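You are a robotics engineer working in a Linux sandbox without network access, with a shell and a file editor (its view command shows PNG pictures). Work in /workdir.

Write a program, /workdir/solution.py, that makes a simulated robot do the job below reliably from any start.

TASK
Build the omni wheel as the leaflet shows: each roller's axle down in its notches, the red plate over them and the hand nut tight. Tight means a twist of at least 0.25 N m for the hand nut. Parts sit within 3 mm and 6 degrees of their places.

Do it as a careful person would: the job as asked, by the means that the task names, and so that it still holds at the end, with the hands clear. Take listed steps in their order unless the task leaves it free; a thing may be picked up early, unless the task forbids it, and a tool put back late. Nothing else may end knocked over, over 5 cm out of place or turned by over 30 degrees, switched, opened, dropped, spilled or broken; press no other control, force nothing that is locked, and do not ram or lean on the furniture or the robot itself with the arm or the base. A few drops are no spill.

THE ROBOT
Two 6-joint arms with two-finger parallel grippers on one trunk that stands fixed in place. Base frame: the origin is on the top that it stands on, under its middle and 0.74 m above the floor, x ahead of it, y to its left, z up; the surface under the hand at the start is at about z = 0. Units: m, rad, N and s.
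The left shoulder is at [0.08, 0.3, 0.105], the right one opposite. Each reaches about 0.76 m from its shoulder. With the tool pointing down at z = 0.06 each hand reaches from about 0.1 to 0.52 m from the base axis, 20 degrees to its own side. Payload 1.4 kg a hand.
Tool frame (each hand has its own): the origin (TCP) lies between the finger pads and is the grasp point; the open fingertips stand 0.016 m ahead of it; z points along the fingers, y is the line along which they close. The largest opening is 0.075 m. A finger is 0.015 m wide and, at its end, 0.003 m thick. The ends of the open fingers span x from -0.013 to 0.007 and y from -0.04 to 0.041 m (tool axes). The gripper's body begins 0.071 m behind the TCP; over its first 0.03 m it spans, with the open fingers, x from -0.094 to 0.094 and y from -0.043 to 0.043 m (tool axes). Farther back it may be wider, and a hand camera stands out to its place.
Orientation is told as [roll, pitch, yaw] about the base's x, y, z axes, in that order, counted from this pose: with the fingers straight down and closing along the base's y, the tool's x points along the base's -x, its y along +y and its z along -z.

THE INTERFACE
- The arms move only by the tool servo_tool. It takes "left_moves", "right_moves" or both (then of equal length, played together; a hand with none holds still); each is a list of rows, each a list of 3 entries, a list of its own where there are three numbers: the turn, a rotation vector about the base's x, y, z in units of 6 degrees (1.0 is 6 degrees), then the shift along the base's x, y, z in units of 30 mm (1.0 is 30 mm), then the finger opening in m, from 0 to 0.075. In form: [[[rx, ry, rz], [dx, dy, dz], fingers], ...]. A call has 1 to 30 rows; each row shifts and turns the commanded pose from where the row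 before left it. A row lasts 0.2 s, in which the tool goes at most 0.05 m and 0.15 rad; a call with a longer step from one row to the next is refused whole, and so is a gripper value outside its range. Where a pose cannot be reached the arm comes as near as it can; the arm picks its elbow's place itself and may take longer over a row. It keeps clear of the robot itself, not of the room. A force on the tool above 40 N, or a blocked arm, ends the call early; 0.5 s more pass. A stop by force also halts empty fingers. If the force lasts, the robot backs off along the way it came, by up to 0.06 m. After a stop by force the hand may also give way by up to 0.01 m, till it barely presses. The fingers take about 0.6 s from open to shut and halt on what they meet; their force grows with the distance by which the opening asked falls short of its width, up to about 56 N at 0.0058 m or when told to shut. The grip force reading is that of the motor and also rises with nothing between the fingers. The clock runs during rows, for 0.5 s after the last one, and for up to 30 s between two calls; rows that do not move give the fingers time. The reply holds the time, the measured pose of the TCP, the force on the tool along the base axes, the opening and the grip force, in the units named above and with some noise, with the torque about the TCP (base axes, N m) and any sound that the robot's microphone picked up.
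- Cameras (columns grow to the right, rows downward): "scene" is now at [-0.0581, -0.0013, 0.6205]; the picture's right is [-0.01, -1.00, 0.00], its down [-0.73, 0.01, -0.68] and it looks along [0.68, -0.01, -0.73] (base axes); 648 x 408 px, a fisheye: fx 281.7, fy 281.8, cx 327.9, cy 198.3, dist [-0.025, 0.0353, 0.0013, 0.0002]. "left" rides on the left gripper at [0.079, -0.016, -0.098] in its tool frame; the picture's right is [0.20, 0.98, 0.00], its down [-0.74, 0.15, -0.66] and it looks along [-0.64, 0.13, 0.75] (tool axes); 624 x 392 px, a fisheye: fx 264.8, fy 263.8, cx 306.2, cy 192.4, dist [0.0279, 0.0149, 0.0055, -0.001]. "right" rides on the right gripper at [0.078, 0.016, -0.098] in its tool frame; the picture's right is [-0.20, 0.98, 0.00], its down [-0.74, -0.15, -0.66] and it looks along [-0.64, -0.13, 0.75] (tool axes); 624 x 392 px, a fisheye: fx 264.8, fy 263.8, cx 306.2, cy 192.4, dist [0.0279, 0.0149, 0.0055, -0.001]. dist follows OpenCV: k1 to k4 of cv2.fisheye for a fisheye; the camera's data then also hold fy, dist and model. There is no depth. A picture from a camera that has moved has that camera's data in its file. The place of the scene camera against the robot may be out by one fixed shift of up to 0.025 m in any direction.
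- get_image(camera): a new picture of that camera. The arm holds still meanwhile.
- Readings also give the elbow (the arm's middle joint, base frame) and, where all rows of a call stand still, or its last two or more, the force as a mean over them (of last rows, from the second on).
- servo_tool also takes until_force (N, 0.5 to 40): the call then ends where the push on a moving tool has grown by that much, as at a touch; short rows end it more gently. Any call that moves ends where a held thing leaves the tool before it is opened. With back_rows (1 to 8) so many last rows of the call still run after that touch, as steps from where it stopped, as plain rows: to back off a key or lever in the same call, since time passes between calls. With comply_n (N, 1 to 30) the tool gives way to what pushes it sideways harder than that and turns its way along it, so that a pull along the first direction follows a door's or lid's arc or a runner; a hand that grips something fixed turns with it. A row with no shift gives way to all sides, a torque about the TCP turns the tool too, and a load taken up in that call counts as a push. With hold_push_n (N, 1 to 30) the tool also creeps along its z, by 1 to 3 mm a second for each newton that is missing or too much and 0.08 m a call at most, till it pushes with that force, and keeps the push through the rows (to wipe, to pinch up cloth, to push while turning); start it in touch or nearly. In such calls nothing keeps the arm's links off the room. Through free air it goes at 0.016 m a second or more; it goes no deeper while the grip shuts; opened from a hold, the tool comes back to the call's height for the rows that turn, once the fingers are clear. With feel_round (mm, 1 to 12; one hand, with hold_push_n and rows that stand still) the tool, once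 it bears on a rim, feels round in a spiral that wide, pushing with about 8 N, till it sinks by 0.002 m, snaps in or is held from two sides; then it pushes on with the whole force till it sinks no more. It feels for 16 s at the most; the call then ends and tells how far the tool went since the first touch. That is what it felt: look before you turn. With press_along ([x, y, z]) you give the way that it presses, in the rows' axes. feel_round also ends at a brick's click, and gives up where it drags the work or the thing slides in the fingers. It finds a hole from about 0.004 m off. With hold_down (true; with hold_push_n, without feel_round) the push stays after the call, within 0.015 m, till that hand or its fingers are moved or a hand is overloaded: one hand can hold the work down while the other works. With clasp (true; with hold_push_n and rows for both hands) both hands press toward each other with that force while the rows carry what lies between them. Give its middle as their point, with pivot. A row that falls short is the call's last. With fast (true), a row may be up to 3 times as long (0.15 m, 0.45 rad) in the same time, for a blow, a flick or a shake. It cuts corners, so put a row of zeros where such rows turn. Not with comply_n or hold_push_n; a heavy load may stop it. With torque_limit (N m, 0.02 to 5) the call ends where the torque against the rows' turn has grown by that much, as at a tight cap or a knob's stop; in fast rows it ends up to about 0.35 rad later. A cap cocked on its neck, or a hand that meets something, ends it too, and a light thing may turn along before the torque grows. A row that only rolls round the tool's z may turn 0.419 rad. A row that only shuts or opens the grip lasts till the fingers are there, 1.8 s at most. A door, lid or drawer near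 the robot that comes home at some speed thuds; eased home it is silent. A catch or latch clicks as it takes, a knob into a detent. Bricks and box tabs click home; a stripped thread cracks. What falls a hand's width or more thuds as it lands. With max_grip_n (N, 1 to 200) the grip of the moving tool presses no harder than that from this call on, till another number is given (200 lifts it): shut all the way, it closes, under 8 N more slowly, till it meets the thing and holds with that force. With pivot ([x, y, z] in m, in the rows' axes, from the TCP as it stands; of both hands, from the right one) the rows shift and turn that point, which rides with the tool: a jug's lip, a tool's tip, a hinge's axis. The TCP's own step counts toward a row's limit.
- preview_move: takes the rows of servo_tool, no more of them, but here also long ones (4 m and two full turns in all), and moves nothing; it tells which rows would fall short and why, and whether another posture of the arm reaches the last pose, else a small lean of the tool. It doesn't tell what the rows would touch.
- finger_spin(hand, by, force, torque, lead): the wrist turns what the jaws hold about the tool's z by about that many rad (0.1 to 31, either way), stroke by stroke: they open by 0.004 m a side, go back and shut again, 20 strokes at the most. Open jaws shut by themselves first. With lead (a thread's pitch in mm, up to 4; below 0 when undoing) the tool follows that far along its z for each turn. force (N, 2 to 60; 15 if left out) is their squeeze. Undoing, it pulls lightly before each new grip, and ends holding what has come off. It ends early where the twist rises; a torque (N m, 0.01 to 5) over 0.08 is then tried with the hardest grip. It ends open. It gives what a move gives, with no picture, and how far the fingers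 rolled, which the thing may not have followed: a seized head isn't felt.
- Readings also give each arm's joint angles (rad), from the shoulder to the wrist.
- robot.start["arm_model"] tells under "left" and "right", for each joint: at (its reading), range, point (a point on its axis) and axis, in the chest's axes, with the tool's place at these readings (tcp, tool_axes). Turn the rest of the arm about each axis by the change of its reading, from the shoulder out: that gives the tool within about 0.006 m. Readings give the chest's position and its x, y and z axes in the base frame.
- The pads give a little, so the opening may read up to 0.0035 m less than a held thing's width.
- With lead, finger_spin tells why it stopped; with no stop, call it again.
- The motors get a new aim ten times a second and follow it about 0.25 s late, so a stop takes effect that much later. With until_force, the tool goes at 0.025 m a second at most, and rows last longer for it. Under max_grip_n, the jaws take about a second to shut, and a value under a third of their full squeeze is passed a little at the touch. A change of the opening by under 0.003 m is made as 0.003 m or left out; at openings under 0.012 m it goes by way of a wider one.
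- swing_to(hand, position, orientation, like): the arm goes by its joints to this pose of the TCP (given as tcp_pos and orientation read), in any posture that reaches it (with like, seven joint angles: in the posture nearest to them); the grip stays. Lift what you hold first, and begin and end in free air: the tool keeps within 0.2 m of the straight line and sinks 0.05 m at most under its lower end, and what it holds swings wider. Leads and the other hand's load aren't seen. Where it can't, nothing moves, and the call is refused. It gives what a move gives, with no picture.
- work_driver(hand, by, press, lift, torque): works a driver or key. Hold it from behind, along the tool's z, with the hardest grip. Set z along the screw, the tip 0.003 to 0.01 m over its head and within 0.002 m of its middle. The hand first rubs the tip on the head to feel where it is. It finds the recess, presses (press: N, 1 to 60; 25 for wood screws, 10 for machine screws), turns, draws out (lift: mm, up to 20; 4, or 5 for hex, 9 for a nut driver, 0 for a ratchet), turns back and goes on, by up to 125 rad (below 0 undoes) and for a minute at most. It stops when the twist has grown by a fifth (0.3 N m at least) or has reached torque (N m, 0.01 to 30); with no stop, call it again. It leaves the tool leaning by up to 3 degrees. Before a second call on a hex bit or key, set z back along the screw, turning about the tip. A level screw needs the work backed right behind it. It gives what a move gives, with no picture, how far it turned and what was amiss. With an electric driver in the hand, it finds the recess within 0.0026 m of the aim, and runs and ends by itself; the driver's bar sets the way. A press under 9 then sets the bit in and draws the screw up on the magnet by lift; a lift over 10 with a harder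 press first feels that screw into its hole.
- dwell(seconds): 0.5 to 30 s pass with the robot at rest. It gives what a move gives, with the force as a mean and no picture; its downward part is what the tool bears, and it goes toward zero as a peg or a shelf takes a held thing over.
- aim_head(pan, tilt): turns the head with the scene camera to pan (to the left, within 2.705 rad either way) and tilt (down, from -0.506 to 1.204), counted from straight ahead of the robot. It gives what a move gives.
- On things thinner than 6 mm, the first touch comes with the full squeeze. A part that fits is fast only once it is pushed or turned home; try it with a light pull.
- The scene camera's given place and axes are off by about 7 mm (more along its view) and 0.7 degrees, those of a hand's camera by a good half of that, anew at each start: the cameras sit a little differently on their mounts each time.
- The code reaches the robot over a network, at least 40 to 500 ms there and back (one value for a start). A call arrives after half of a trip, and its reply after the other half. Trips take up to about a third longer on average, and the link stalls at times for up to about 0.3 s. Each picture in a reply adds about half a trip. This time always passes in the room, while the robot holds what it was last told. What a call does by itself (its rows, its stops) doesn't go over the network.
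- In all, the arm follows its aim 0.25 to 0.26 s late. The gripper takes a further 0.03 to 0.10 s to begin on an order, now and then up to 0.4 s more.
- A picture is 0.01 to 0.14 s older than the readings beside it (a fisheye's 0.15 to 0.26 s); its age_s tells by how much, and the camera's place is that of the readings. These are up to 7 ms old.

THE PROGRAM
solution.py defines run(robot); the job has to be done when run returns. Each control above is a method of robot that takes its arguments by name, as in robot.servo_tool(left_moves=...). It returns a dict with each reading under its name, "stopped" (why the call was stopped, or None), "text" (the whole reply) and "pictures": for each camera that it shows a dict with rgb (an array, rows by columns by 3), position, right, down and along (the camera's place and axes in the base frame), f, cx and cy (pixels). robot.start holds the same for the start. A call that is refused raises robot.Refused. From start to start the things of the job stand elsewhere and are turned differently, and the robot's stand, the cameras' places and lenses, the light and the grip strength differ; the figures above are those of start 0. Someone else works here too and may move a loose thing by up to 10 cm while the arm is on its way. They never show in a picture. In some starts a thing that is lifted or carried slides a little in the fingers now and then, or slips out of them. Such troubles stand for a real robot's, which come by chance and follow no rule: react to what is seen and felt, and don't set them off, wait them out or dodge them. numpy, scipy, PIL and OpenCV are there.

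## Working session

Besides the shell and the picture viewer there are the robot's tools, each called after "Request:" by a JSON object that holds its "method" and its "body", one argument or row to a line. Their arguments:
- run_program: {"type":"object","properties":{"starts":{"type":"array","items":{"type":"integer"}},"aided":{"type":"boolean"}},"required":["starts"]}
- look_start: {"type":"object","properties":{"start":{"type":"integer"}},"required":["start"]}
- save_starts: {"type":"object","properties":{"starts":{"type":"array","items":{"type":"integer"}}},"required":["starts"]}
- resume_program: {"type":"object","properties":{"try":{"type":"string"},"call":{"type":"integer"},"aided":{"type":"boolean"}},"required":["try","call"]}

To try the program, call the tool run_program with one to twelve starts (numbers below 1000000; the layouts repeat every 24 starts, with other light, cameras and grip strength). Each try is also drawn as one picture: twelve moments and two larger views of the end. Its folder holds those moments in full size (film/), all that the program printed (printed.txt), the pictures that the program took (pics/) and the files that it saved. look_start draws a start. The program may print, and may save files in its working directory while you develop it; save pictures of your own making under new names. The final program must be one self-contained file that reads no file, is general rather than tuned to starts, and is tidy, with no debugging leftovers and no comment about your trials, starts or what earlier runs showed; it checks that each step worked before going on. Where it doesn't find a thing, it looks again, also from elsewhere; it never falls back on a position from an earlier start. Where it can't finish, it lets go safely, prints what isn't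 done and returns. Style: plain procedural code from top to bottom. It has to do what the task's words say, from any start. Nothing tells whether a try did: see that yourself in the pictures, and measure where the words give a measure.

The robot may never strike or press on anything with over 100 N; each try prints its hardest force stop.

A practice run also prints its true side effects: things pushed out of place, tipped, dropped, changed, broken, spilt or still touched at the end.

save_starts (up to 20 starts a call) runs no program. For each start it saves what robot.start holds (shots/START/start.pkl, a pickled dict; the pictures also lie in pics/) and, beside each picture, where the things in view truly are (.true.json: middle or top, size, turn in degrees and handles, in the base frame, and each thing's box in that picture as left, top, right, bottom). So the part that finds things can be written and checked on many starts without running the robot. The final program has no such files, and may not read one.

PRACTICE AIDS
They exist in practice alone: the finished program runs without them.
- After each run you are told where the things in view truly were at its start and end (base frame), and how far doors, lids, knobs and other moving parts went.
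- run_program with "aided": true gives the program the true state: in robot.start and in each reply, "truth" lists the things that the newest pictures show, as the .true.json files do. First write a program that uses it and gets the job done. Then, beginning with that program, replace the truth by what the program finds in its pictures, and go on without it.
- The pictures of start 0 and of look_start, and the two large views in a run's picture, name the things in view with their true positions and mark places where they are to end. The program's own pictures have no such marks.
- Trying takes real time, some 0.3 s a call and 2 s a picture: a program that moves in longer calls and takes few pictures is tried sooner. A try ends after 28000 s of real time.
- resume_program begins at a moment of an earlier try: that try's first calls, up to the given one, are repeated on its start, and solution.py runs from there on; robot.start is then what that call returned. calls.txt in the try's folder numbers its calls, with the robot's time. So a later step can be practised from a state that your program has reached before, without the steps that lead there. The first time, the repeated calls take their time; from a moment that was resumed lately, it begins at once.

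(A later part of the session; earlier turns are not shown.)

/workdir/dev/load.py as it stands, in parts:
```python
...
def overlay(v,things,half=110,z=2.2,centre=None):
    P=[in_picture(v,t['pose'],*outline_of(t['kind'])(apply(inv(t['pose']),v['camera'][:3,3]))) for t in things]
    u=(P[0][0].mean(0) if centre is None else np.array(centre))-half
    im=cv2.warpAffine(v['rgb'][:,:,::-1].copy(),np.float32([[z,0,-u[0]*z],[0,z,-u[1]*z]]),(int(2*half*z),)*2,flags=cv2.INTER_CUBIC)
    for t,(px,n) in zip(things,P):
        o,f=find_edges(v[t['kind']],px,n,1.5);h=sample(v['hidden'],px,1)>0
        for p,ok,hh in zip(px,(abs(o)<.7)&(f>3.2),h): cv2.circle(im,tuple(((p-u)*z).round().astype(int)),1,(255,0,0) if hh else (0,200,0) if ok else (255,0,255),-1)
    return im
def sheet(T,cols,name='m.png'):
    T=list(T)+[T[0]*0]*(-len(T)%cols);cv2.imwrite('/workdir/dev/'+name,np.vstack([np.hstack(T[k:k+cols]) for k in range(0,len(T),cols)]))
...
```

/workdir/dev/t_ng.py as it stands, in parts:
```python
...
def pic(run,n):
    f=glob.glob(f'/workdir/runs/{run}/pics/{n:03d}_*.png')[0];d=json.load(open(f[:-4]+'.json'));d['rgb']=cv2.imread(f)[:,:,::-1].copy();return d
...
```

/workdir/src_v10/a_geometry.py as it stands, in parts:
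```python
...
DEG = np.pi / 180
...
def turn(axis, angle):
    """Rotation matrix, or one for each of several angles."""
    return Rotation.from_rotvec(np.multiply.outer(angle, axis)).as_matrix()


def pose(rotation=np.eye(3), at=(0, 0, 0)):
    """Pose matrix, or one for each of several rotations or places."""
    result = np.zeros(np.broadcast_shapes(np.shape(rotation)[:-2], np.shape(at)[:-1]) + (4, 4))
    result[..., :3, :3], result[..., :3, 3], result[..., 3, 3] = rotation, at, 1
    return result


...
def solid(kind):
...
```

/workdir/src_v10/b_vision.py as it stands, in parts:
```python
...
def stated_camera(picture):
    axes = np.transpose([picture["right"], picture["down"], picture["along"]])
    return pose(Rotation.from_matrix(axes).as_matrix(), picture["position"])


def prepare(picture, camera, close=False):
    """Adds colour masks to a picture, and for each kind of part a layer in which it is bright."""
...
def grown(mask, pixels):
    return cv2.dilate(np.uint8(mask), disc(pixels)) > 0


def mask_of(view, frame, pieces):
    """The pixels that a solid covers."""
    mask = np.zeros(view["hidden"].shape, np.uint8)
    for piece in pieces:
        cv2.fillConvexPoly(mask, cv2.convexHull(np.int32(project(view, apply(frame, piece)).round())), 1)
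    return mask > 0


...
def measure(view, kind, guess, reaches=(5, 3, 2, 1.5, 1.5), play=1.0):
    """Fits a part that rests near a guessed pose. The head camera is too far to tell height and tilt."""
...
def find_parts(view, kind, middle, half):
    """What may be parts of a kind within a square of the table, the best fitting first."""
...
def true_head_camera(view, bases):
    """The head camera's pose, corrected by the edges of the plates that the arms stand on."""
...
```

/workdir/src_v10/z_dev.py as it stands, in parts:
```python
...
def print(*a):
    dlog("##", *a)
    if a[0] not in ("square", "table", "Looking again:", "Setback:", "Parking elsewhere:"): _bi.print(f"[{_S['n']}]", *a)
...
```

```bash
cd /workdir; cat src/e_job.py
```

```text
# ---------------------------------------------------------------- fetching parts

def grasps(kind, yaw, pitch, lean):
    """Tool poses in a part's frame that have it between the pads, with the fingertips as low as they can go."""
    rotations = turn(Z, yaw) @ turn(X, lean) @ turn(Y, pitch) @ DOWN
    on_part, on_pad, ground = {"roller": (0, (-4.5, 0, 8), -12), "plate": (13, (-1.5, 0, 7), 1.8),
                               "nut": (11, (-4.5, 0, 9), 0)}.get(kind, (45, (-2.5, 0, 9), 34.3))
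    places = on_part * Z - rotations @ on_pad
    tips = np.column_stack(combinations([-6, 5], [-22, 22], [16]))
    lowest = places[:, 2] + (rotations[:, 2] @ tips.T).min(axis=1)
    return pose(rotations, (places + np.outer(np.maximum(ground + 2.2 - lowest, 0), Z)) * MM)


def inward(arm, thing):
    """The direction to draw a part in: away from the mast, or else toward the ring in which an arm works best."""
    from_mast, out = (thing["pose"][:3, 3] - [np.zeros(3), arm["base"]]) * (1, 1, 0)
    return unit(from_mast) if norm(from_mast) < 0.15 else unit(out) * np.sign(0.3 - norm(out))


def rakes(job, arm, thing):
    """Costs and tool poses in a part's frame that hook the shut fingertips over it, to draw it within reach."""
    pitch, roll, beyond = combinations(np.array([0, 20, 40, 48, 52, 56, 60, 64, 68]) * DEG,
                                       np.arange(-105, 106, 15) * DEG, np.array([25, 18, 8]) * MM)
    x, y, _ = thing["pose"][:3, 3] - arm["base"]
    rotations = turn(Z, np.arctan2(y, x)) @ turn(Y, -pitch) @ turn(Z, roll) @ DOWN
    top = thing["pose"][:3, 3] + (10 * MM if thing["kind"] == "roller" else NUT_TOP) * Z
    tools = pose(rotations, top - np.outer(beyond, inward(arm, thing))) @ pose(at=-16 * MM * Z)
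    costs = 28 + 8 * pitch**3 + 6 * abs(np.sin(2 * roll)) - 500 * beyond
    costs[np.isinf(effort(job, arm, pose(at=RAKE_STROKE * inward(arm, thing)) @ tools, 0, thing))] = np.inf
    return costs + effort(job, arm, tools, 0, thing) + bad_luck(job, arm, thing, tools), inv(thing["pose"]) @ tools


def grasp_choices(job, arm, thing, extra=0):
    """The ways to take a part, each as cost, arm, part, tool pose in its frame and opening. A rake's opening is 0."""
    kind, choices = thing["kind"], []
    pitches = np.array([42, 34, 25, 10, 0, -10, -20, -30, -38, -45, -50]) * DEG
    leans = np.array([0, -10, 10] + [-20, 20, -30, 30] * near_robot(thing) if kind == "roller" else [0]) * DEG
    yaw, pitch, lean = combinations(np.arange(24) * 15 * DEG, pitches, leans)
    askew = abs(np.sin(yaw)) if kind == "roller" else abs(np.sin(3 * yaw)) * (kind == "nut")
    holds, askew = grasps(kind, yaw, pitch, lean), askew.round(2)
    costs = abs(pitch) / (15 * DEG) + abs(lean) / (7 * DEG) + (askew > 0) * (3 + 2 * askew)
    costs += bad_luck(job, arm, thing, thing["pose"] @ holds)
    narrowest = GRIP_WIDTH[kind] + (9 if kind == "roller" and on_wheel(job, thing) else 14) * MM
    for share in np.unique(askew):
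        group, opening = askew == share, np.interp(share, [0, 1], [narrowest, 56 * MM])
        totals = costs[group] + effort(job, arm, thing["pose"] @ holds[group], opening, thing)
        choices += [(total, hold, opening) for total, hold in zip(totals, holds[group])]
    if kind not in STUDDED and apart(thing, job["wheel"]) > 0.1:
        choices += [(total, hold, 0) for total, hold in zip(*rakes(job, arm, thing))]
    return [(total + extra, arm, thing, hold, opening) for total, hold, opening in choices if np.isfinite(total)]


def near_robot(thing):
    return bool(thing["pose"][0, 3] < 0.22)


def permitted(job, arm, thing, hold, opening):
    """Whether the robot would come over a part and go down to it."""
    tools = [backed(thing["pose"] @ hold, height) for height in [0, HOVER] * near_robot(thing)]
    return not any("no clear posture" in preview(job, arm, [tool], opening) for tool in tools)


def best_choice(job, choices):
    """Arm, part, tool pose and opening of the cheapest grasp that the robot permits, or None."""
    for _, *choice in sorted(choices, key=lambda choice: choice[0])[:150]:
        if permitted(job, *choice):
            debug("grasp", choice[0], choice[1], _, choice[2])  #DBG
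            return choice
    return None


def misses(job, thing):
    """The attempts to take a part from about this place that have failed."""
    return [attempt for attempt in job["missed"] if apart(thing, attempt) < 25 * MM]


def bad_luck(job, arm, thing, tools):
    """A cost for tool poses that grows with each failed attempt, most for the same arm turned the same way."""
    costs = np.zeros(len(tools))
    for attempt in misses(job, thing):
        unlike = np.sum((tools - attempt["tool"])[:, :3, :3] ** 2, axis=(1, 2))
        costs += 2 + (attempt["arm"] == arm["name"]) * (2 + 6 * np.exp(-3 * unlike))
    return costs


def reach_for(job, arm, thing):
    """Comes over a part by sight and goes down to it."""
    for _ in range(6):
        choice = best_choice(job, grasp_choices(job, arm, thing))
        if not choice:
            raise RuntimeError(f"the {arm['name']} hand can't get at the {thing['kind']}")
        expected, (hold, opening) = thing["pose"], choice[2:]
        job["attempt"] = {"pose": expected, "arm": arm["name"], "tool": expected @ hold}
        travel(job, arm, backed(expected @ hold, HOVER), opening)
        look_at(job, arm, thing)
        shift, spin = difference(expected, thing["pose"])
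        if norm(shift) < 5 * MM and norm(spin) < 6 * DEG and permitted(job, *choice):
            break
    move(job, arm, [backed(thing["pose"] @ hold, 22 * MM)], 10 * MM)
    expected = thing["pose"]
    if opening:
        look_at(job, arm, thing)
    if norm(difference(expected, thing["pose"])[0]) > 5 * MM:
        raise RuntimeError(f"the {thing['kind']} has moved")
    move(job, arm, [backed(thing["pose"] @ hold, 15 * MM), thing["pose"] @ hold], 5 * MM)
    hand_view(job, arm)  #DBG
    if opening and difference(thing["pose"] @ hold, tool_of(arm))[0][2] > 8 * MM:
        raise RuntimeError(f"the fingers don't get down beside the {thing['kind']}")


def pick_up(job, arm, thing):
    """Takes a part and lifts it, or only draws it nearer if it is out of reach. Tells whether it is held."""
    reach_for(job, arm, thing)
    if arm["opening"] == 0:
        pressing, pull = raised(tool_of(arm), -14 * MM), pose(at=RAKE_STROKE * inward(arm, thing))
        follow(job, arm, [pressing, pull @ pressing], 4 * MM)
        hand_view(job, arm)  #DBG
        move(job, arm, [raised(pull @ pressing, 30 * MM), backed(pull @ pressing, 0.09)], 12 * MM)
        job["missed"].append(job.pop("attempt"))
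        thing["pose"], arm["landmark"] = between(thing["pose"], pull @ thing["pose"], 0.6), pose()
        locate(job, arm, thing, hand_view(job, arm))
        return False
    set_fingers(job, arm, 0)
    if not max(GRIP_WIDTH[thing["kind"]] - 6 * MM, 4 * MM) < arm["width"] < 46 * MM:
        raise RuntimeError(f"the fingers missed the {thing['kind']}")
    job["things"] = [other for other in job["things"] if other is not thing]
    arm["held"] = {"kind": thing["kind"], "pose": inv(tool_of(arm)) @ thing["pose"], "looks": 0}
    move(job, arm, [raised(tool_of(arm), 5 * MM), backed(tool_of(arm), HOVER)], 12 * MM)
    del job["attempt"]
    return True


def let_go(job, arm, gap):
    """Stops pressing, parts the fingers by a gap and draws them back."""
    tool = tool_of(arm)
    follow(job, arm, [tool], rest=0)
    arm["held"] = None
    set_fingers(job, arm, arm["width"] + gap)
    move(job, arm, [backed(tool, HOVER)], 12 * MM)


def resting_places(job, arm):
    """Places on the table for a held part, and costs that favour bare ones near both that arm and the builder."""
    kind = arm["held"]["kind"]
    room = cv2.distanceTransform(np.uint8(job["bare"]), cv2.DIST_L2, 5)[::4, ::4].ravel() * 5 * MM
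    places = job["grid"][::4, ::4].reshape(-1, 3) + REST_HEIGHT[kind] * Z
    costs = 150 * np.maximum(RADIUS[kind] + 25 * MM - room, 0) + 3 * norm(places - tool_of(arm)[:3, 3], axis=1)
    costs += 40 * np.maximum(RADIUS[kind] + 0.1 - inside_table(job, places), 0)
    costs += 40 * np.maximum(abs(norm(places - job["builder"]["base"], axis=1) - 0.32) - 0.12 + RADIUS[kind], 0)
    costs += 40 * np.maximum(norm(places - arm["base"], axis=1) - 0.48, 0)
    on_table = inside_table(job, places) > RADIUS[kind]
    return places[on_table], costs[on_table]


def laying_pose(job, arm):
    """The tool pose that lays a held part down so that the building arm can get at it from all sides."""
    kind, builder, upward = arm["held"]["kind"], dict(job["builder"], held=None), arm["held"]["pose"][2, :3]
    square = grasps(kind, *combinations(np.arange(0, 359 * DEG, SYMMETRY[kind]), [0], [0]))
    places, costs = resting_places(job, arm)
    for first in range(0, len(places), 150):
        index, yaw, tilt = combinations(np.argsort(costs)[first:first + 150], np.arange(12) * 30 * DEG, [0, 8 * DEG])
        spots = pose(turn(Z, yaw), places[index])
        less_slanted = pose(turn(unit(np.cross(Z, upward)), tilt), np.outer(tilt * RADIUS[kind], Z))
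        tools = spots @ less_slanted @ inv(arm["held"]["pose"])
        totals = costs[index] + 30 * tilt + effort(job, arm, raised(tools, 4 * MM), arm["width"] + 12 * MM)
        if np.isfinite(totals.min()):
            best = np.argsort(totals)[:300]
            efforts = [effort(dict(job, arms=[builder]), builder, spots[best] @ hold, 56 * MM) for hold in square]
            totals = totals[best] + np.sort(np.minimum(efforts, 12), axis=0)[:len(square) // 2].mean(axis=0)
            debug("put", arm, spots[best[totals.argmin()]], totals.min())  #DBG
            return tools[best[totals.argmin()]]
    raise RuntimeError(f"there is no place to put the {kind} down")


def put_down(job, arm):
    """Lays what a hand holds on the table, and notes it on the map."""
    kind, tool = arm["held"]["kind"], laying_pose(job, arm)
    travel(job, arm, backed(tool, HOVER))
    follow(job, arm, [raised(tool, 10 * MM), raised(tool, -8 * MM)], 8 * MM)
    thing = {"kind": kind, "pose": tool_of(arm) @ arm["held"]["pose"], "fit": 1, "seen": 1}
    debug("down", thing)  #DBG
    if kind in STUDDED:
        job["wheel"] = thing
    else:
        job["things"].append(thing)
    let_go(job, arm, 14 * MM)


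def search(job, kind, round_):
    """Moves the arms elsewhere, so that all three cameras see other parts of the table."""
    for arm in job["arms"]:
        park(job, arm, [120, 20, -30, 80, -60, 50][round_ % 6] * DEG)
        if kind != "hub":
            view = hand_view(job, arm)
            view["hidden"] |= mask_of(view, job["wheel"]["pose"], [prism(circle(85 * MM), 0, 30 * MM)])
            note_parts(job, view, kind, tool_of(arm)[:3, 3], 0.25)


def next_part(job, kind):
    """The arm and the loose part of a kind that is easiest to get. Doubtful parts are tried only after a search."""
    for round_ in range(7):
        survey(job)
        choices = []
        for thing in [thing for thing in job["things"] if thing["kind"] == kind]:
            failures = len(misses(job, thing))
            doubt = failures - 1 if believable(thing) else 2 * failures + 15 * (0.7 - thing["fit"])
            if round_ >= min(doubt, 6):
                extra = 10 * (1 - thing["fit"]) + 30 * min(apart(thing, job["wheel"]), 0.15)
                extra -= 100 * on_wheel(job, thing)
                for arm in job["arms"]:
                    choices += grasp_choices(job, arm, thing, extra + 5 * (arm is not job["builder"]))
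        choice = best_choice(job, choices)
        if choice:
            return choice[:2]
        search(job, kind, round_)
    raise RuntimeError(f"no loose {kind} is to be found within reach")


def held_squarely(arm, slack=1.0):
    """Whether the part lies in the fingers so that it can be measured and fitted."""
    axle, _, upward = arm["held"]["pose"][:3, :3].T
    if arm["held"]["kind"] == "roller":
        return abs(axle[1]) < 0.17 and abs(axle @ turn(Y, 4 * DEG) @ X) > np.cos(19 * DEG * slack)
    return abs(upward[2]) > np.cos(7 * DEG * slack)


def fetch(job, kind):
    """Gets a part squarely into the building hand, by way of a nearer place on the table if need be."""
    for _ in range(12):
        arm, thing = next_part(job, kind)
        if arm is not job["builder"]:
            park(job, job["builder"], 20 * DEG)
        if pick_up(job, arm, thing):
            if measure_held(arm, hand_view(job, arm)) and arm is job["builder"] and held_squarely(arm):
                return
            put_down(job, arm)
        if arm is not job["builder"]:
            park(job, arm)
    raise RuntimeError(f"no {kind} could be taken squarely")


# ---------------------------------------------------------------- building the wheel

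def come_over(job, arm, places, costs, height):
    """Carries the held part to a height over the best of some places on the wheel. Gives that place."""
    tools = job["wheel"]["pose"] @ places @ inv(arm["held"]["pose"])
    costs = costs + effort(job, arm, tools, arm["width"] + 8 * MM, job["wheel"])
    if not np.isfinite(costs.min()):
        raise RuntimeError(f"the hand can't bring the {arm['held']['kind']} to its place")
    travel(job, arm, raised(tools[costs.argmin()], height))
    return places[costs.argmin()]


def line_up(job, arm, place, height):
    """Brings the held part to a height over its place on the wheel, by sight. Gives the tool pose that fits it."""
    lead = np.zeros(3)
    for attempt, tolerance in enumerate(np.array([1.2, 1.2, 1.5, 1.8, 2.2, 3]) * MM):
        measure_held(arm, look_at(job, arm, job["wheel"]))
        goal = job["wheel"]["pose"] @ place
        shift, spin = difference(tool_of(arm) @ arm["held"]["pose"], raised(goal, height))
        debug("line", height, shift, spin)  #DBG
        if norm(shift[:2]) > 25 * MM or not held_squarely(arm, 1.4):
            break
        there = norm(shift * (1, 1, 0.15)) < tolerance and norm(spin) < 3 * DEG
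        if attempt and not there:
            lead[:2] += np.clip(shift[:2] / 2, -1 * MM, 1 * MM)
        tool = pose(at=lead) @ goal @ inv(arm["held"]["pose"])
        if there:
            return tool
        move(job, arm, [raised(tool, height + max(-shift[2] / 2, 10 * MM)), raised(tool, height)], 8 * MM)
    raise RuntimeError(f"the {arm['held']['kind']} could not be lined up with its place")


def lower_into(job, arm, place, offset, height, depth):
    """Lines the held part up over a place on the wheel and lowers it till it bears. Gives how far off it is."""
    tool = line_up(job, arm, place @ pose(at=offset), height)
    follow(job, arm, [raised(tool, height - 2 * MM), raised(tool, -depth)], 3 * MM)
    if arm["held"]["kind"] == "plate":
        measure_held(arm, hand_view(job, arm))
    else:
        look_at(job, arm, job["wheel"])
    debug("line", 0, *difference(tool_of(arm) @ arm["held"]["pose"], job["wheel"]["pose"] @ place))  #DBG
    return (inv(job["wheel"]["pose"] @ place) @ tool_of(arm) @ arm["held"]["pose"])[:3, 3]


def roller_places(index):
    """The ways to hold a roller in some seats, and what their leaning costs."""
    index, flip, lean = combinations(index, [0, np.pi], np.array([0, -10, 10, -18, 18]) * DEG)
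    return seat_of(index) @ pose(turn(Z, flip) @ turn(X, lean)), abs(lean) / (6 * DEG)


def seat_roller(job, arm):
    fetch(job, "roller")
    place = come_over(job, arm, *roller_places(np.flatnonzero(~job["filled"])), HOVER)
    for along, allowed in np.array([[0, 2.2], [0, 2.2], [1.5, 3], [-1.5, 3], [0, 5]]) * MM:
        _, aside, height = lower_into(job, arm, place, along * X, 18 * MM, 6 * MM)
        if abs(aside) < 1.5 * MM and height < allowed:
            job["filled"][round(np.arctan2(place[1, 3], place[0, 3]) / SYMMETRY["hub"])] = True
            let_go(job, arm, 8 * MM)
            check_seats(job, look_at(job, arm, job["wheel"]))
            return
        move(job, arm, [raised(tool_of(arm), 28 * MM - height)], 5 * MM)
    raise RuntimeError("the roller doesn't go down into its notches")


def seat_rollers(job, arm):
    """Seats rollers till a look from two sides shows all eight in place. Gives the last picture."""
    for _ in range(14):
        if job["filled"].all() or strays(job, "roller"):
            view = inspect_wheel(job, arm, 2)
            if job["filled"].all():
                return view
        debug("mark", job, "roller", job["filled"].sum())  #DBG
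        seat_roller(job, arm)
    raise RuntimeError("the rollers don't stay in their seats")


def fit_plate(job, arm, post_turn):
    fetch(job, "plate")
    plate = {"kind": "plate", "pose": tool_of(arm) @ arm["held"]["pose"]}
    angles = post_turn - square_turn(hand_view(job, arm), plate) + np.arange(4) * 90 * DEG
    place = come_over(job, arm, pose(turn(Z, angles), HUB_TOP * Z), 0, 55 * MM)
    line_up(job, arm, place, 46 * MM)
    for _ in range(3):
        height = lower_into(job, arm, place, np.zeros(3), 20 * MM, 7 * MM)[2]
        if height < 3 * MM:
            job["wheel"]["kind"] = "wheel"
            let_go(job, arm, 14 * MM)
            return
        move(job, arm, [raised(tool_of(arm), 28 * MM - height)], 5 * MM)
    raise RuntimeError("the plate doesn't go down over the post")


def round_stud(centre, first, last, count=16):
    """Tool poses that hold the nut at a centre, from one heading to another."""
    return pose(at=centre + 4 * MM * Z) @ grasps("nut", *combinations(np.linspace(first, last, count), [0], [0]))


def turning_range(job, arm):
    """The first and last heading of the longest clockwise stroke that the wrist and the room allow."""
    joints = joints_for(arm, round_stud(job["wheel"]["pose"][:3, 3] + NUT_SEAT * Z, 0, -715 * DEG, 144))
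    free = reachable(arm, joints, 0.12) & (clearance(job, arm, joints, NUT_OPENING, job["wheel"])[0] > 15 * MM)
    steps = max(np.split(np.arange(144), np.flatnonzero(~free)), key=len)
    return (steps[0] + 1) * -5 * DEG, steps[-1] * -5 * DEG


def start_nut(job, arm):
    """Sets the nut on the stud and gives it a first stroke under a light push, so that the thread takes."""
    fetch(job, "nut")
    first, last = turning_range(job, arm)
    nut = round_stud(np.zeros(3), first - 10 * DEG, last)[0] @ arm["held"]["pose"]
    place = pose(turn(Z, [heading(nut) - heading(job["wheel"]["pose"])]), STUD_TOP * Z)
    place = come_over(job, arm, place, 0, 25 * MM)
    for offset in np.array([[0, 0, 0], [1, 0, 0], [-0.5, 1, 0], [-0.5, -1, 0]]) * MM:
        height = lower_into(job, arm, place, offset, 7 * MM, 14 * MM)[2]
        if height < -5 * MM:
            wheel, spins = job["wheel"]["pose"], pose(turn(Z, np.linspace(0, last - first + 20 * DEG, 16)))
            follow(job, arm, wheel @ spins @ inv(wheel) @ raised(tool_of(arm), -5 * MM))
            let_go(job, arm, NUT_OPENING - arm["width"])
            return
        move(job, arm, [raised(tool_of(arm), 17 * MM - height)], 5 * MM)
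    raise RuntimeError("the nut doesn't go onto the stud")


def grip_nut(job, arm, tools):
    """Turns the open fingers back through some poses and shuts them on the nut, their tips well above the plate."""
    move(job, arm, tools, 15 * MM)
    lead = 0
    for _ in range(4):
        sag = difference(tool_of(arm), tools[-1])[0][2]
        if abs(sag) < 1.5 * MM:
            break
        lead += 1.2 * sag
        move(job, arm, [raised(tools[-1], lead)], 5 * MM)
    set_fingers(job, arm, 0)
    if abs(arm["width"] - GRIP_WIDTH["nut"]) > 5 * MM:
        raise RuntimeError("the fingers missed the nut")


def tighten(job, arm, centre, angle, last, idle):
    """Bears down so that the wheel holds on the table, and turns the nut step by step. Gives the twist reached."""
    depth, push, twists = 0, 0, [0]
    for _ in range(40):
        wanted = min(21 + 2 * np.sum(np.array(twists) > 0.15), 31)
        depth = np.clip(depth + min(wanted - push, 12) * 1.1 * MM, 0, 0.11)
        step = (push > 16) * np.clip((TWIST_AIMED + 0.03 - twists[-1]) / 1.3, 2 * DEG, 11 * DEG)
        angle = max(angle - step, last)
        reply = follow(job, arm, round_stud(centre - depth * Z, angle, angle, 1), 5 * MM, rest=3)
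        push = reply[arm["name"] + "_ft_force"][2]
        twists += [reply[arm["name"] + "_torque"][2] - idle] if step else []
        if twists[-1] > TWIST_AIMED or angle == last or reply["stopped"]:
            break
    follow(job, arm, round_stud(centre, angle, angle, 1), 8 * MM)
    debug("twists", np.array(twists) * 100, idle, depth / MM)  #DBG
    return max(twists)


def screw_nut(job, arm):
    """Runs the nut down stroke by stroke, each centred by sight, and tightens it. Gives the twist reached.

    The nut counts as tight when it is seen to be down and has stood the twist again in a new, higher grip.
    """
    first, last = turning_range(job, arm)
    if first - last < 75 * DEG:
        raise RuntimeError("the hand has no room to turn the nut")
    home, gaps, firm, idle = job["wheel"]["pose"][:3, 3], [], [], job["idle twists"]
    travel(job, arm, round_stud(home + (NUT_SEAT + 35 * MM) * Z, last, last)[0], NUT_OPENING)
    for _ in range(80):
        nut = nut_on_stud(job, look_at(job, arm, job["wheel"]))
        if nut is None:
            raise RuntimeError("the nut is not on the stud")
        gaps.append(nut[2, 3] - job["wheel"]["pose"][2, 3] - NUT_SEAT)
        stalled = len(gaps) > 4 and gaps[-5] - gaps[-1] < 0.2 * MM * (first - last)
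        if len(firm) >= (2 if gaps[-1] < 0.35 * MM else 4):
            if gaps[-1] > 2.5 * MM:
                raise RuntimeError("the nut jams before it is down on the plate")
            return max(firm)
        centre, start = nut[:3, 3] + len(firm) * MM * Z, first - (first - heading(nut)) % SYMMETRY["nut"]
        angle = last + (heading(tool_of(arm)) + np.pi - last + 1) % (2 * np.pi) - 1
        grip_nut(job, arm, round_stud(centre, angle, start))
        if idle and (gaps[-1] < 1.1 * MM or stalled):
            twist = tighten(job, arm, centre, start, last, np.median(idle))
            firm = firm + [twist] if twist > TWIST_NEEDED + 0.05 else []
        else:
            centres = np.linspace(centre, [*home[:2], centre[2] - 3 * MM], 16)
            idle.append(follow(job, arm, round_stud(centres, start, last), rest=2)[arm["name"] + "_torque"][2])
        set_fingers(job, arm, NUT_OPENING)
    raise RuntimeError("the nut doesn't get tight")


def new_arm(name, side):
    base = np.array([0.06, 0.3 * side, 0])
    return {"name": name, "side": side, "base": base, "stated": {"base": base}, "opening": WIDE_OPEN, "held": None,
            "errors": np.zeros(6), "covariance": np.diag([0.012] * 3 + [0.045] * 3 + [0] * 6) ** 2,
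            "landmark": pose(), "last read": np.zeros(6), "free moves": 1, "mount found": False}


def begin(robot):
    grid = table_grid(*WHOLE_TABLE, 5 * MM)
    return {"robot": robot, "arms": [new_arm("left", 1), new_arm("right", -1)], "random": np.random.default_rng(0),
            "wheel": None, "things": [], "missed": [], "setbacks": 0, "wheel moves": 0, "leaflet": None,
            "idle twists": [], "filled": np.zeros(8, bool), "grid": grid, "bare": np.zeros(grid.shape[:2], bool)}


def find_wheel(job, views):
    """Finds the wheel, gives it to the nearer arm to build, and looks it over."""
    for round_ in range(6):
        survey(job)
        if job["wheel"]:
            nearer = min(job["arms"], key=lambda arm: norm(arm["base"] - job["wheel"]["pose"][:3, 3]))
            builder = job.setdefault("builder", nearer)
            park(job, next(arm for arm in job["arms"] if arm is not builder))
            for plate in strays(job, "plate"):
                if pick_up(job, builder, plate):
                    measure_held(builder, hand_view(job, builder))
                    put_down(job, builder)
            try:
                return inspect_wheel(job, builder, views)
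            except RuntimeError as trouble:
                print("Looking again:", trouble)
        search(job, "hub", round_)
    raise RuntimeError("the wheel is not to be found within reach")


def make_room(job, arm):
    """Carries the wheel to a better place if the hand can't work all round it where it stands."""
    cleared = dict(job, things=[thing for thing in job["things"] if thing["kind"] != "roller"])
    hold, worst = grasps("roller", *np.zeros((3, 1))), 0
    for index in np.flatnonzero(~job["filled"]):
        places, costs = roller_places(index)
        tools = job["wheel"]["pose"] @ places @ hold
        worst = max(worst, min(costs + effort(cleared, arm, tools, 32 * MM, job["wheel"])))
    first, last = turning_range(job, arm)
    debug("room", worst, (first - last) / DEG)  #DBG
    if (worst > 5 or first - last < 130 * DEG) and job["wheel moves"] < 3:
        job["wheel moves"] += 1
        pick_up(job, arm, job["wheel"])
        job["wheel"]["fit"] = 0
        put_down(job, arm)
        inspect_wheel(job, arm, 3)


def free_hands(job):
    """Raises both hands, and lays down what they still hold."""
    for arm in job["arms"]:
        if arm["held"] and arm["width"] < 4 * MM:
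            arm["held"] = None
        if not arm["held"] and arm["opening"] == 0:
            set_fingers(job, arm, arm["width"] + 14 * MM)
        if tool_of(arm)[2, 3] < 0.085:
            raise_hand(job, arm)
        if arm["held"]:
            survey(job)
            put_down(job, arm)


def build(job):
    """Takes up the job from wherever it stands. Gives the twist of the nut."""
    free_hands(job)
    view = find_wheel(job, 2 if job["setbacks"] else 4)
    arm = job["builder"]
    if job["wheel"]["kind"] == "hub":
        make_room(job, arm)
        view = seat_rollers(job, arm)
        debug("mark", job, "plate")  #DBG
        fit_plate(job, arm, square_turn(view, job["wheel"]))
        view = inspect_wheel(job, arm, 1)
    if nut_on_stud(job, view) is None:
        debug("mark", job, "nut")  #DBG
        if job["setbacks"]:
            note_parts(job, view, "nut", job["wheel"]["pose"][:3, 3], 0.09)
        make_room(job, arm)
        start_nut(job, arm)
    debug("mark", job, "screw")  #DBG
    return screw_nut(job, arm)


def left_to_do(job):
    if job["wheel"] and job["wheel"]["kind"] == "wheel":
        return "the hand nut is not tight"
    return f"{job['filled'].sum()} of 8 rollers are seated, the plate is not on and the hand nut is not tight"


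def run(robot):
    robot = _Proxy(robot)  #DBG
    job, twist = begin(robot), None
    _S["job"] = job  #DBG
    while twist is None and job["setbacks"] < 30:
        try:
            if job["leaflet"] is None:
                find_room(job)
                survey(job)
            for arm in job["arms"]:
                if not arm["mount found"]:
                    find_mount(job, arm)
            twist = build(job)
        except (RuntimeError, np.linalg.LinAlgError, robot.Refused) as trouble:
            print("Setback:", trouble)
            job["setbacks"] += 1
            job["missed"] += filter(None, [job.pop("attempt", None)])
    try:
        free_hands(job)
        if "builder" in job:
            park(job, job["builder"], 0)
    except (RuntimeError, robot.Refused) as trouble:
        print("The hands are not clear:", trouble)
    print(f"The wheel is built; the nut took {twist:.2f} N m." if twist else f"Not done: {left_to_do(job)}.")
```

```bash
cd /workdir/dev; cat t_ng.py | head -40; cat load.py; cat fake.py; cat piclist.py; cat pics.py; ls ../runs/043_start193/pics | grep scene.png | tr '\n' ' '
```

```text
from load import *
import json
def pic(run,n):
    f=glob.glob(f'/workdir/runs/{run}/pics/{n:03d}_*.png')[0];d=json.load(open(f[:-4]+'.json'));d['rgb']=cv2.imread(f)[:,:,::-1].copy();return d
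if __name__=='__main__':
    p=pic('035_start147',450);v=prepare(p,stated_camera(p),True)
    print([(t['pose'][:3,3]*1000,t['fit']) for t in find_parts(v,'nut',np.array([.038,.104,0]),.05)])
    cm=colour_match;colour_match=lambda *a:1
    import load;load.colour_match=colour_match
    for t in find_parts(v,'nut',np.array([.038,.104,0]),.05):
        m=mask_of(v,t['pose'],solid('nut'));ar=grown(m,5)&~grown(m,1)
        print(t['pose'][:3,3]*1000,t['fit'],np.median(v['rgb'][m],0),np.median(v['rgb'][ar],0),v['blue'][m].mean(),v['blue'][ar].mean())
    load.colour_match=cm
    for n in (4,341,347,364,370,391,653):
        p=pic('035_start147',n);v=prepare(p,stated_camera(p));v['camera']=true_head_camera(v,[np.array([.06,.3,0]),np.array([.06,-.3,0])])
        print(n,[((t['pose'][:2,3]*1000).round(),round(float(t['fit']),2),float(t['seen'])) for t in find_parts(v,'nut',np.array([.038,.104,0]),.04)])
import glob,pickle,time
exec(compile(''.join(open(f).read() for f in sorted(glob.glob('/workdir/src/[a-y]_*.py'))),'/workdir/dev/all.py','exec'))
open('/workdir/dev/all.py','w').write(''.join(open(f).read() for f in sorted(glob.glob('/workdir/src/[a-y]_*.py'))))
np.set_printoptions(precision=1,suppress=True,linewidth=200)

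def overlay(v,things,half=110,z=2.2,centre=None):
    P=[in_picture(v,t['pose'],*outline_of(t['kind'])(apply(inv(t['pose']),v['camera'][:3,3]))) for t in things]
    u=(P[0][0].mean(0) if centre is None else np.array(centre))-half
    im=cv2.warpAffine(v['rgb'][:,:,::-1].copy(),np.float32([[z,0,-u[0]*z],[0,z,-u[1]*z]]),(int(2*half*z),)*2,flags=cv2.INTER_CUBIC)
    for t,(px,n) in zip(things,P):
        o,f=find_edges(v[t['kind']],px,n,1.5);h=sample(v['hidden'],px,1)>0
        for p,ok,hh in zip(px,(abs(o)<.7)&(f>3.2),h): cv2.circle(im,tuple(((p-u)*z).round().astype(int)),1,(255,0,0) if hh else (0,200,0) if ok else (255,0,255),-1)
    return im
def sheet(T,cols,name='m.png'):
    T=list(T)+[T[0]*0]*(-len(T)%cols);cv2.imwrite('/workdir/dev/'+name,np.vstack([np.hstack(T[k:k+cols]) for k in range(0,len(T),cols)]))
def load_view(f):
    d=pickle.load(open(f,'rb'))
    v=prepare(dict(d['pic'],rgb=cv2.imdecode(d['png'],1)),d['camera'],d['close'])
    v['hidden']=np.unpackbits(d['hidden'])[:v['hidden'].size].reshape(v['hidden'].shape)>0
    return d,v
from load import *
import os,builtins
LY=pickle.load(open('layouts.pkl','rb'));B=[np.array([.06,.3,0]),np.array([.06,-.3,0])]
if not os.path.exists('leaf.pkl'):
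    LF={}
    for s in range(24):
        c=pickle.load(open(f'../shots/{s}/start.pkl','rb'))['pictures']['scene'];v=prepare(c,stated_camera(c));v['camera']=true_head_camera(v,B)
        L=find_leaflet(v);v['hidden']=leaflet_mask(v,L);LF[s]=(L,find_table(v,L))
    pickle.dump(LF,open('leaf.pkl','wb'))
LF=pickle.load(open('leaf.pkl','rb'))
def fake(s):
    job=begin(None);job['leaflet'],job['edges']=LF[s]
    for a in job['arms']: a.update(read=pose(turn(Z,70*DEG*a['side']),a['base'])@pose(DOWN,(.25,0,.1)),width=.075)
    for t in LY[s]:
        k=t['name'].split()[-1]
        if k in RADIUS:
            th=dict(kind=k,pose=pose(turn(Z,t['yaw']*DEG),[*t['centre'][:2],t['centre'][2] if k=='roller' else 0]),fit=1,seen=1)
            if k=='hub': job['wheel']=th
            else: job['things'].append(th)
    for a,b in zip(job['arms'],(70,20)):
        angle, reach = combinations(np.arange(-60, 131, 10) * DEG, [0.2, 0.25, 0.3])
        tools = pose(turn(Z, angle * a["side"]), a["base"]) @ pose(DOWN, np.c_[reach, 0 * reach, 0*reach+.1])
        a['read']=tools[np.argmin(4 * effort(job, a, raised(tools, -HOVER / 2), WIDE_OPEN) + 1.5 * abs(angle - b*DEG))]
    job['builder']=job['arms'][1];return job
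import sys,glob,json
run,a,b=sys.argv[1],int(sys.argv[2]),int(sys.argv[3])
for f in sorted(glob.glob(f'/workdir/runs/{run}/pics/*.json'),key=lambda f:int(f.split('/')[-1].split('_')[0])):
    n=f.split('/')[-1][:-5]
    if a<=int(n.split('_')[0])<=b:
        d=json.load(open(f));print(n.replace('_right','R').replace('_scene','S').replace('_left','L')+('' if 'scene' in n else '%d,%d'%tuple(round(100*x) for x in d['position'][:2])),end=' ')
print()
import sys,cv2,numpy as np,glob
run=sys.argv[1];T=[]
for n in sys.argv[2:]:
    f=glob.glob(f'/workdir/runs/{run}/pics/{int(n):03d}_*.png')[0];im=cv2.resize(cv2.imread(f),(624,392))
    cv2.putText(im,f.split('/')[-1],(5,20),0,.6,(0,255,0),2);T.append(im)
c=3 if len(T)>4 else 2
T+=[T[0]*0]*(-len(T)%c)
cv2.imwrite('/workdir/dev/m.png',np.vstack([np.hstack(T[i:i+c]) for i in range(0,len(T),c)]))
000_scene.png 003_scene.png 004_scene.png 010_scene.png 029_scene.png 055_scene.png 082_scene.png 1002_scene.png 1008_scene.png 1013_scene.png 1016_scene.png 1023_scene.png 1030_scene.png 1036_scene.png 1041_scene.png 1047_scene.png 1053_scene.png 1062_scene.png 1070_scene.png 1076_scene.png 107_scene.png 1082_scene.png 1087_scene.png 1093_scene.png 1099_scene.png 1104_scene.png 1109_scene.png 1117_scene.png 1123_scene.png 1129_scene.png 1135_scene.png 1145_scene.png 1152_scene.png 1158_scene.png 1163_scene.png 1170_scene.png 1176_scene.png 1181_scene.png 1184_scene.png 1191_scene.png 1197_scene.png 1203_scene.png 1208_scene.png 1213_scene.png 1220_scene.png 1227_scene.png 1233_scene.png 1238_scene.png 1245_scene.png 1251_scene.png 1254_scene.png 1262_scene.png 1269_scene.png 1275_scene.png 1280_scene.png 1287_scene.png 1293_scene.png 1300_scene.png 1308_scene.png 1315_scene.png 1321_scene.png 1326_scene.png 132_scene.png 1333_scene.png 1339_scene.png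 1344_scene.png 1349_scene.png 1357_scene.png 1364_scene.png 1370_scene.png 1375_scene.png 1381_scene.png 1387_scene.png 1392_scene.png 1399_scene.png 1406_scene.png 1413_scene.png 1419_scene.png 1424_scene.png 1431_scene.png 1437_scene.png 1442_scene.png 1449_scene.png 1457_scene.png 1463_scene.png 1469_scene.png 1474_scene.png 1482_scene.png 1488_scene.png 159_scene.png 190_scene.png 211_scene.png 232_scene.png 262_scene.png 283_scene.png 320_scene.png 326_scene.png 332_scene.png 335_scene.png 343_scene.png 350_scene.png 356_scene.png 361_scene.png 368_scene.png 375_scene.png 382_scene.png 388_scene.png 395_scene.png 402_scene.png 409_scene.png 415_scene.png 420_scene.png 427_scene.png 433_scene.png 440_scene.png 448_scene.png 454_scene.png 460_scene.png 465_scene.png 478_scene.png 486_scene.png 493_scene.png 499_scene.png 504_scene.png 513_scene.png 520_scene.png 527_scene.png 533_scene.png 538_scene.png 545_scene.png 551_scene.png 556_scene.png 561_scene.png 569_scene.png 576_scene.png 582_scene.png 587_scene.png 594_scene.png 600_scene.png 603_scene.png 611_scene.png 617_scene.png 623_scene.png 628_scene.png 634_scene.png 640_scene.png 643_scene.png 651_scene.png 657_scene.png 663_scene.png 668_scene.png 673_scene.png 681_scene.png 687_scene.png 693_scene.png 698_scene.png 705_scene.png 711_scene.png 718_scene.png 726_scene.png 732_scene.png 736_scene.png 743_scene.png 749_scene.png 755_scene.png 760_scene.png 767_scene.png 770_scene.png 777_scene.png 784_scene.png 790_scene.png 795_scene.png 801_scene.png 810_scene.png 817_scene.png 824_scene.png 830_scene.png 835_scene.png 842_scene.png 848_scene.png 855_scene.png 863_scene.png 869_scene.png 875_scene.png 880_scene.png 890_scene.png 898_scene.png 905_scene.png 911_scene.png 916_scene.png 921_scene.png 926_scene.png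 933_scene.png 939_scene.png 945_scene.png 950_scene.png 957_scene.png 963_scene.png 969_scene.png 977_scene.png 984_scene.png 990_scene.png 995_scene.png 
```

```bash
cd /workdir/dev; python piclist.py 043_start193 315 520; cat > t_193.py <<'E'
from t_ng import *
import load
B=[np.array([.06,.3,0]),np.array([.06,-.3,0])]
run='043_start193'
T=[]
for n in (3,4,10,29,320,326,332,335,343,350):
    p=pic(run,n);v=prepare(p,stated_camera(p));v['camera']=true_head_camera(v,B)
    f=find_parts(v,'nut',np.array([.088,-.014,0]),.04)
    print(n,[((t['pose'][:2,3]*1000).round(),round(float(t['fit']),2),float(t['seen'])) for t in f])
    t=measure(v,'nut',pose(turn(Z,125*DEG),[.088,-.014,0]),(2,1.5,1.5))
    m=mask_of(v,t['pose'],solid('nut'));ar=grown(m,5)&~grown(m,1)
    print('  ',t['pose'][:3,3]*1000,round(t['fit'],2),np.median(v['rgb'][m],0),np.median(v['rgb'][ar],0))
    T.append(overlay(v,[t],40,4))
sheet(T,5)
E
python t_193.py | head -30; grep -n "def robot_balls" -A32 ../src/c_motion.py
```

```text
319R32,-19 320S 322L-1,46 323L-1,46 325R-1,-47 326S 329L17,26 331R23,-37 332S 334R25,-55 335S 339R28,-23 342R28,-25 343S 345L-1,46 346L-1,46 349R-1,-46 350S 353L17,26 355R28,-36 356S 358L17,26 360R22,-14 361S 367R13,-44 368S 371R29,-21 374R29,-25 375S 377L-1,46 378L-1,46 381R-1,-47 382S 385L18,26 387R28,-36 388S 394R13,-50 395S 399R27,-25 401R29,-25 402S 404L-1,46 405L-1,46 408R-1,-47 409S 412L17,26 414R28,-36 415S 417L18,26 419R22,-13 420S 423L5,42 424L5,42 426R12,-52 427S 430L13,15 432R25,-16 433S 439R6,-47 440S 444R27,-27 447R33,-31 448S 450L-1,46 451L-1,46 453R-1,-47 454S 457L18,27 459R28,-36 460S 462L18,27 464R23,-14 465S 475R-10,-19 478S 482R32,-20 485R29,-23 486S 488L-1,46 489L-1,46 492R-1,-47 493S 496L17,26 498R23,-37 499S 501L17,26 503R22,-14 504S 510R11,-51 513S 517R27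,-25 519R28,-25 520S 
3 []
   [ 87.5 -11.6   1.2] 0.44 [111. 102.  91.] [124. 132. 133.]
4 []
   [ 87.3 -11.8   1.4] 0.46 [114.  105.   92.5] [128. 136. 136.]
10 []
   [ 87.6 -11.6   1.2] 0.41 [114. 105.  93.] [128.  135.  135.5]
29 []
   [ 87.2 -11.7   1.3] 0.43 [114. 105.  93.] [127. 135. 135.]
320 []
   [ 87.5 -11.8   1.4] 0.46 [114. 105.  93.] [127. 135. 136.]
326 []
   [ 87.5 -11.7   1.4] 0.48 [114. 105.  93.] [128. 135. 135.]
332 []
   [ 87.5 -11.6   1.3] 0.47 [114. 105.  92.] [127. 135. 135.]
335 []
   [ 87.5 -11.7   1.3] 0.44 [114. 105.  92.] [127. 135. 135.]
343 []
   [ 87.6 -11.9   1.3] 0.39 [111. 102.  90.] [121. 129. 131.]
350 []
   [ 87.6 -12.    1.4] 0.47 [114. 105.  93.] [127.5 135.  135. ]
35:def robot_balls(job, arms):
36-    """Rows of middle and radius of balls that cover the mast, the arms' bases and the given arms."""
37-    rows = [[0, 0, 0.025, 0.06]] + [[0.02 - 0.26 * z, 0, z, 0.035] for z in np.arange(0.1, 0.5, 0.04)]
38-    rows += [[*arm["stated"]["base"][:2], z, 0.055] for arm in job["arms"] for z in (0.03, 0.1)]
39-    return np.vstack([rows] + [np.column_stack(arm_balls(arm, true_joints(arm), arm["width"])) for arm in arms])
40-
41-
42-def obstacles(job, arm, skip):
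43-    """Upright cylinders that an arm must not touch, as rows of middle, radius and half height."""
44-    rows = list(robot_balls(job, [other for other in job["arms"] if other["name"] != arm["name"]])[:, [0, 1, 2, 3, 3]])
45-    rows += [[-0.13, 0, 0, 0.07, 0.6], [*arm["stated"]["base"], 0.048, 0.15]]
46-    shapes = {"roller": [[-6, 0, 0, 12.5, 12], [6, 0, 0, 12.5, 12]], "nut": [[0, 0, 0, 20, 18]],
47-              "plate": [[0, 0, 0, 66, 8], [0, 0, 0, 21, 18]], "hub": [[0, 0, 0, 70, 26], [0, 0, 0, 14, 52]],
48-              "wheel": [[0, 0, 0, 70, 26], [0, 0, 0, 21, 61]]}
49-    if skip and apart(skip, job["wheel"]) < 0.1:
50-        shapes["hub"][:1] = [[*seat_of(index)[:3, 3] / MM, 14, 12] for index in np.flatnonzero(job["filled"])]
51-        shapes["hub"] += [[*middle, 0, 6, 16] for middle in circle(55)[3::6]] + [[0, 0, 0, 31, 16]]
52-    for thing in filter(None, job["things"] + [job["wheel"]]):
53-        if thing is not skip and believable(thing):
54-            shape = np.array(shapes[thing["kind"]]) * MM
55-            rows += list(np.c_[apply(thing["pose"], shape[:, :3]), shape[:, 3:]])
56-    return np.array(rows, np.float32)
57-
58-
59-def outside(*sides):
60-    """The distance from a convex shape, given how far a point lies beyond sides that are square to each other."""
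61-    return norm(np.maximum(sides, 0), axis=0) + np.minimum(np.max(sides, axis=0), 0)
62-
63-
64-def clearance(job, arm, joints, opening, skip=None):
65-    """For each row of joint angles, the arm's distance from the nearest obstacle and from the table."""
66-    middles, radii = arm_balls(arm, joints, opening)
67-    across, back, up = np.moveaxis(apply(inv(job["leaflet"]), middles), -1, 0)
```

View /workdir/dev/m.png

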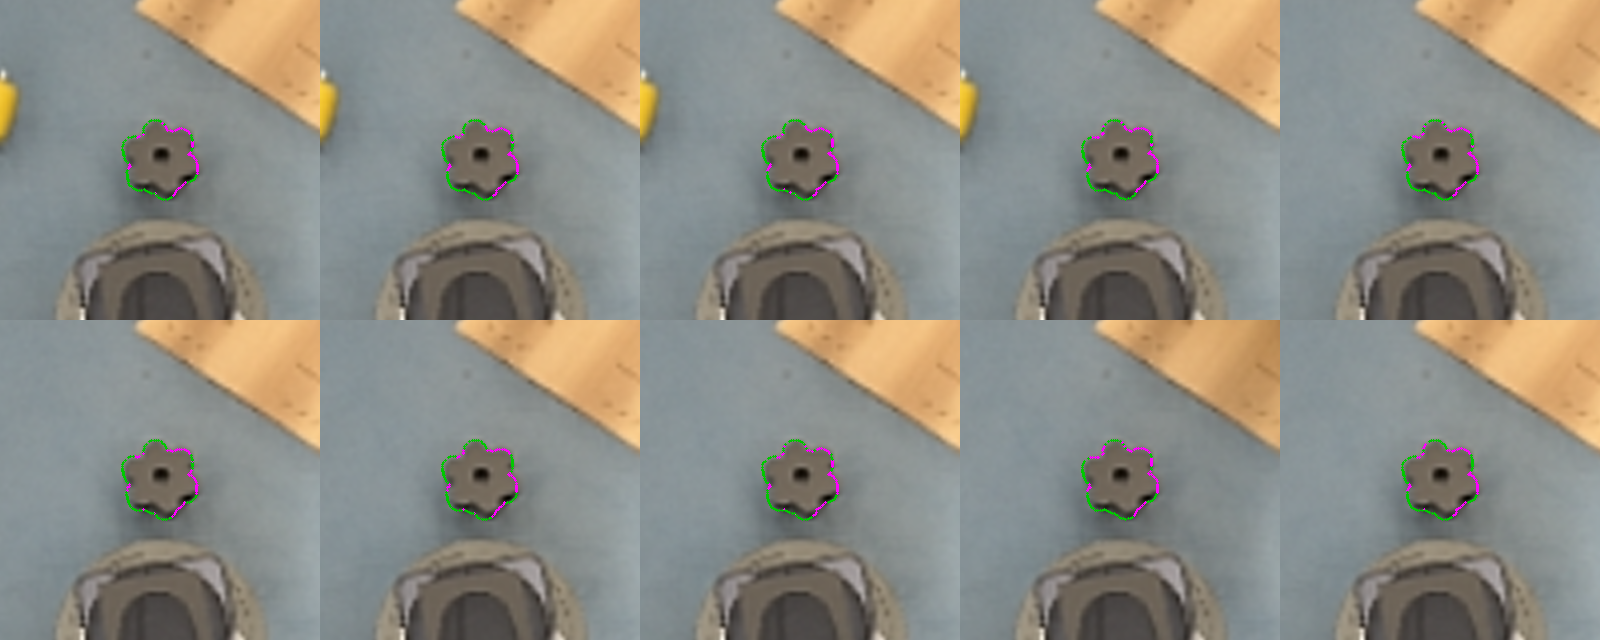

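```bash
cd /workdir; ls shots | sort -n | tr '\n' ' '; echo; ls runs | wc -l; ls runs/043_start193; ls runs/043_start193/pics | head -8; ls dev | tr '\n' ' '; cat shots/1/pics/*scene*.true.json | head -c 900; nproc
```

```text
0 1 2 3 4 5 6 7 8 9 10 11 12 13 14 15 16 17 18 19 20 21 22 23 24 25 
169
calls.txt
film
film.png
pics
printed.txt
solution.py
000_left.json
000_left.png
000_right.json
000_right.png
000_scene.json
000_scene.png
003_scene.json
003_scene.png
L S __pycache__ all.py an1.py arm_014_start21.pkl arm_019_start0.pkl arm_019_start12.pkl arm_019_start2.pkl arm_019_start20.pkl arm_019_start22.pkl arm_019_start7.pkl cal1.py col.py core.py crop.py e1.py e2.py ed.py fake.py geo.py geo2.py geo3.py geo4.py geo5.py geo6.py heldset.pkl hub13.pkl hubviews.pkl kin0.py lay.png layouts.pkl layouts.py leaf.pkl load.py m.png m1.png m2.png mk_obs.py mont.py multi.py obs_022_start0.pkl obs_022_start11.pkl obs_022_start17.pkl obs_022_start2.pkl obs_022_start22.pkl obs_022_start5.pkl obs_022_start7.pkl ov.txt ov0.png ov1.png ov2.png ov3.png overview.py piclist.py pics.py plate13.pkl rack.pkl rep_014_start13.pkl rep_014_start18.pkl rep_014_start21.pkl rep_019_start0.pkl rep_019_start12.pkl rep_019_start2.pkl rep_019_start20.pkl rep_019_start22.pkl rep_019_start7.pkl sc1.py show.py st1.py st2.py t1.py t_193.py t_arm.py t_arm2.py t_arm3.py t_arm4.py t_bias.py t_body.py t_body2.py t_elb.py t_far.py t_far2.py t_glare.py t_hand.py t_held.py t_held2.py t_home.py t_lag.py t_miss.py t_near.py t_near2.py t_ng.py t_nutcol.py t_obs.py t_overlap.py t_pd.py t_plan.py t_plan2.py t_prev2.py t_rack.py t_recall.py t_refind.py t_rep.py t_rep0.py t_rep2.py t_rk.py t_route.py t_s45.py t_s8.py t_scene.py t_seat.py t_sq.py t_still.py t_tilt.py t_tip.py t_v.py t_wh.py t_wh2.py x1.py x2.py x3.py x_fault.py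 x_pd.py x_prev.py x_rake.py x_res.py x_sv.py x_up.py {"time_s": 0.0, "things": [{"name": "omni wheel hub", "centre": [0.331, -0.255, 0.026], "size": [0.128, 0.128, 0.052], "yaw": 37.0, "tilt": 0, "foot_top_z": [0.0, 0.052], "box": [223, 133, 274, 178]}, {"name": "rubber roller", "centre": [0.195, -0.333, 0.012], "size": [0.042, 0.024, 0.024], "yaw": 37.0, "tilt": 0, "foot_top_z": [0.0, 0.024], "box": [298, 157, 314, 167]}, {"name": "rubber roller", "centre": [0.128, 0.072, 0.012], "size": [0.042, 0.024, 0.024], "yaw": 158.0, "tilt": 0, "foot_top_z": [0.0, 0.024], "box": [197, 295, 212, 313]}, {"name": "rubber roller", "centre": [0.307, -0.101, 0.012], "size": [0.042, 0.024, 0.024], "yaw": -22.0, "tilt": 0, "foot_top_z": [0.0, 0.024], "box": [204, 194, 215, 208]}, {"name": "rubber roller", "centre": [0.246, -0.047, 0.012], "size": [0.042, 0.024, 0.024], "yaw": -67.0, "tilt": 0, "foot_top_z": [0.0, 0.024], "box": [202, 223, 215, 240]}, {"nam2
```

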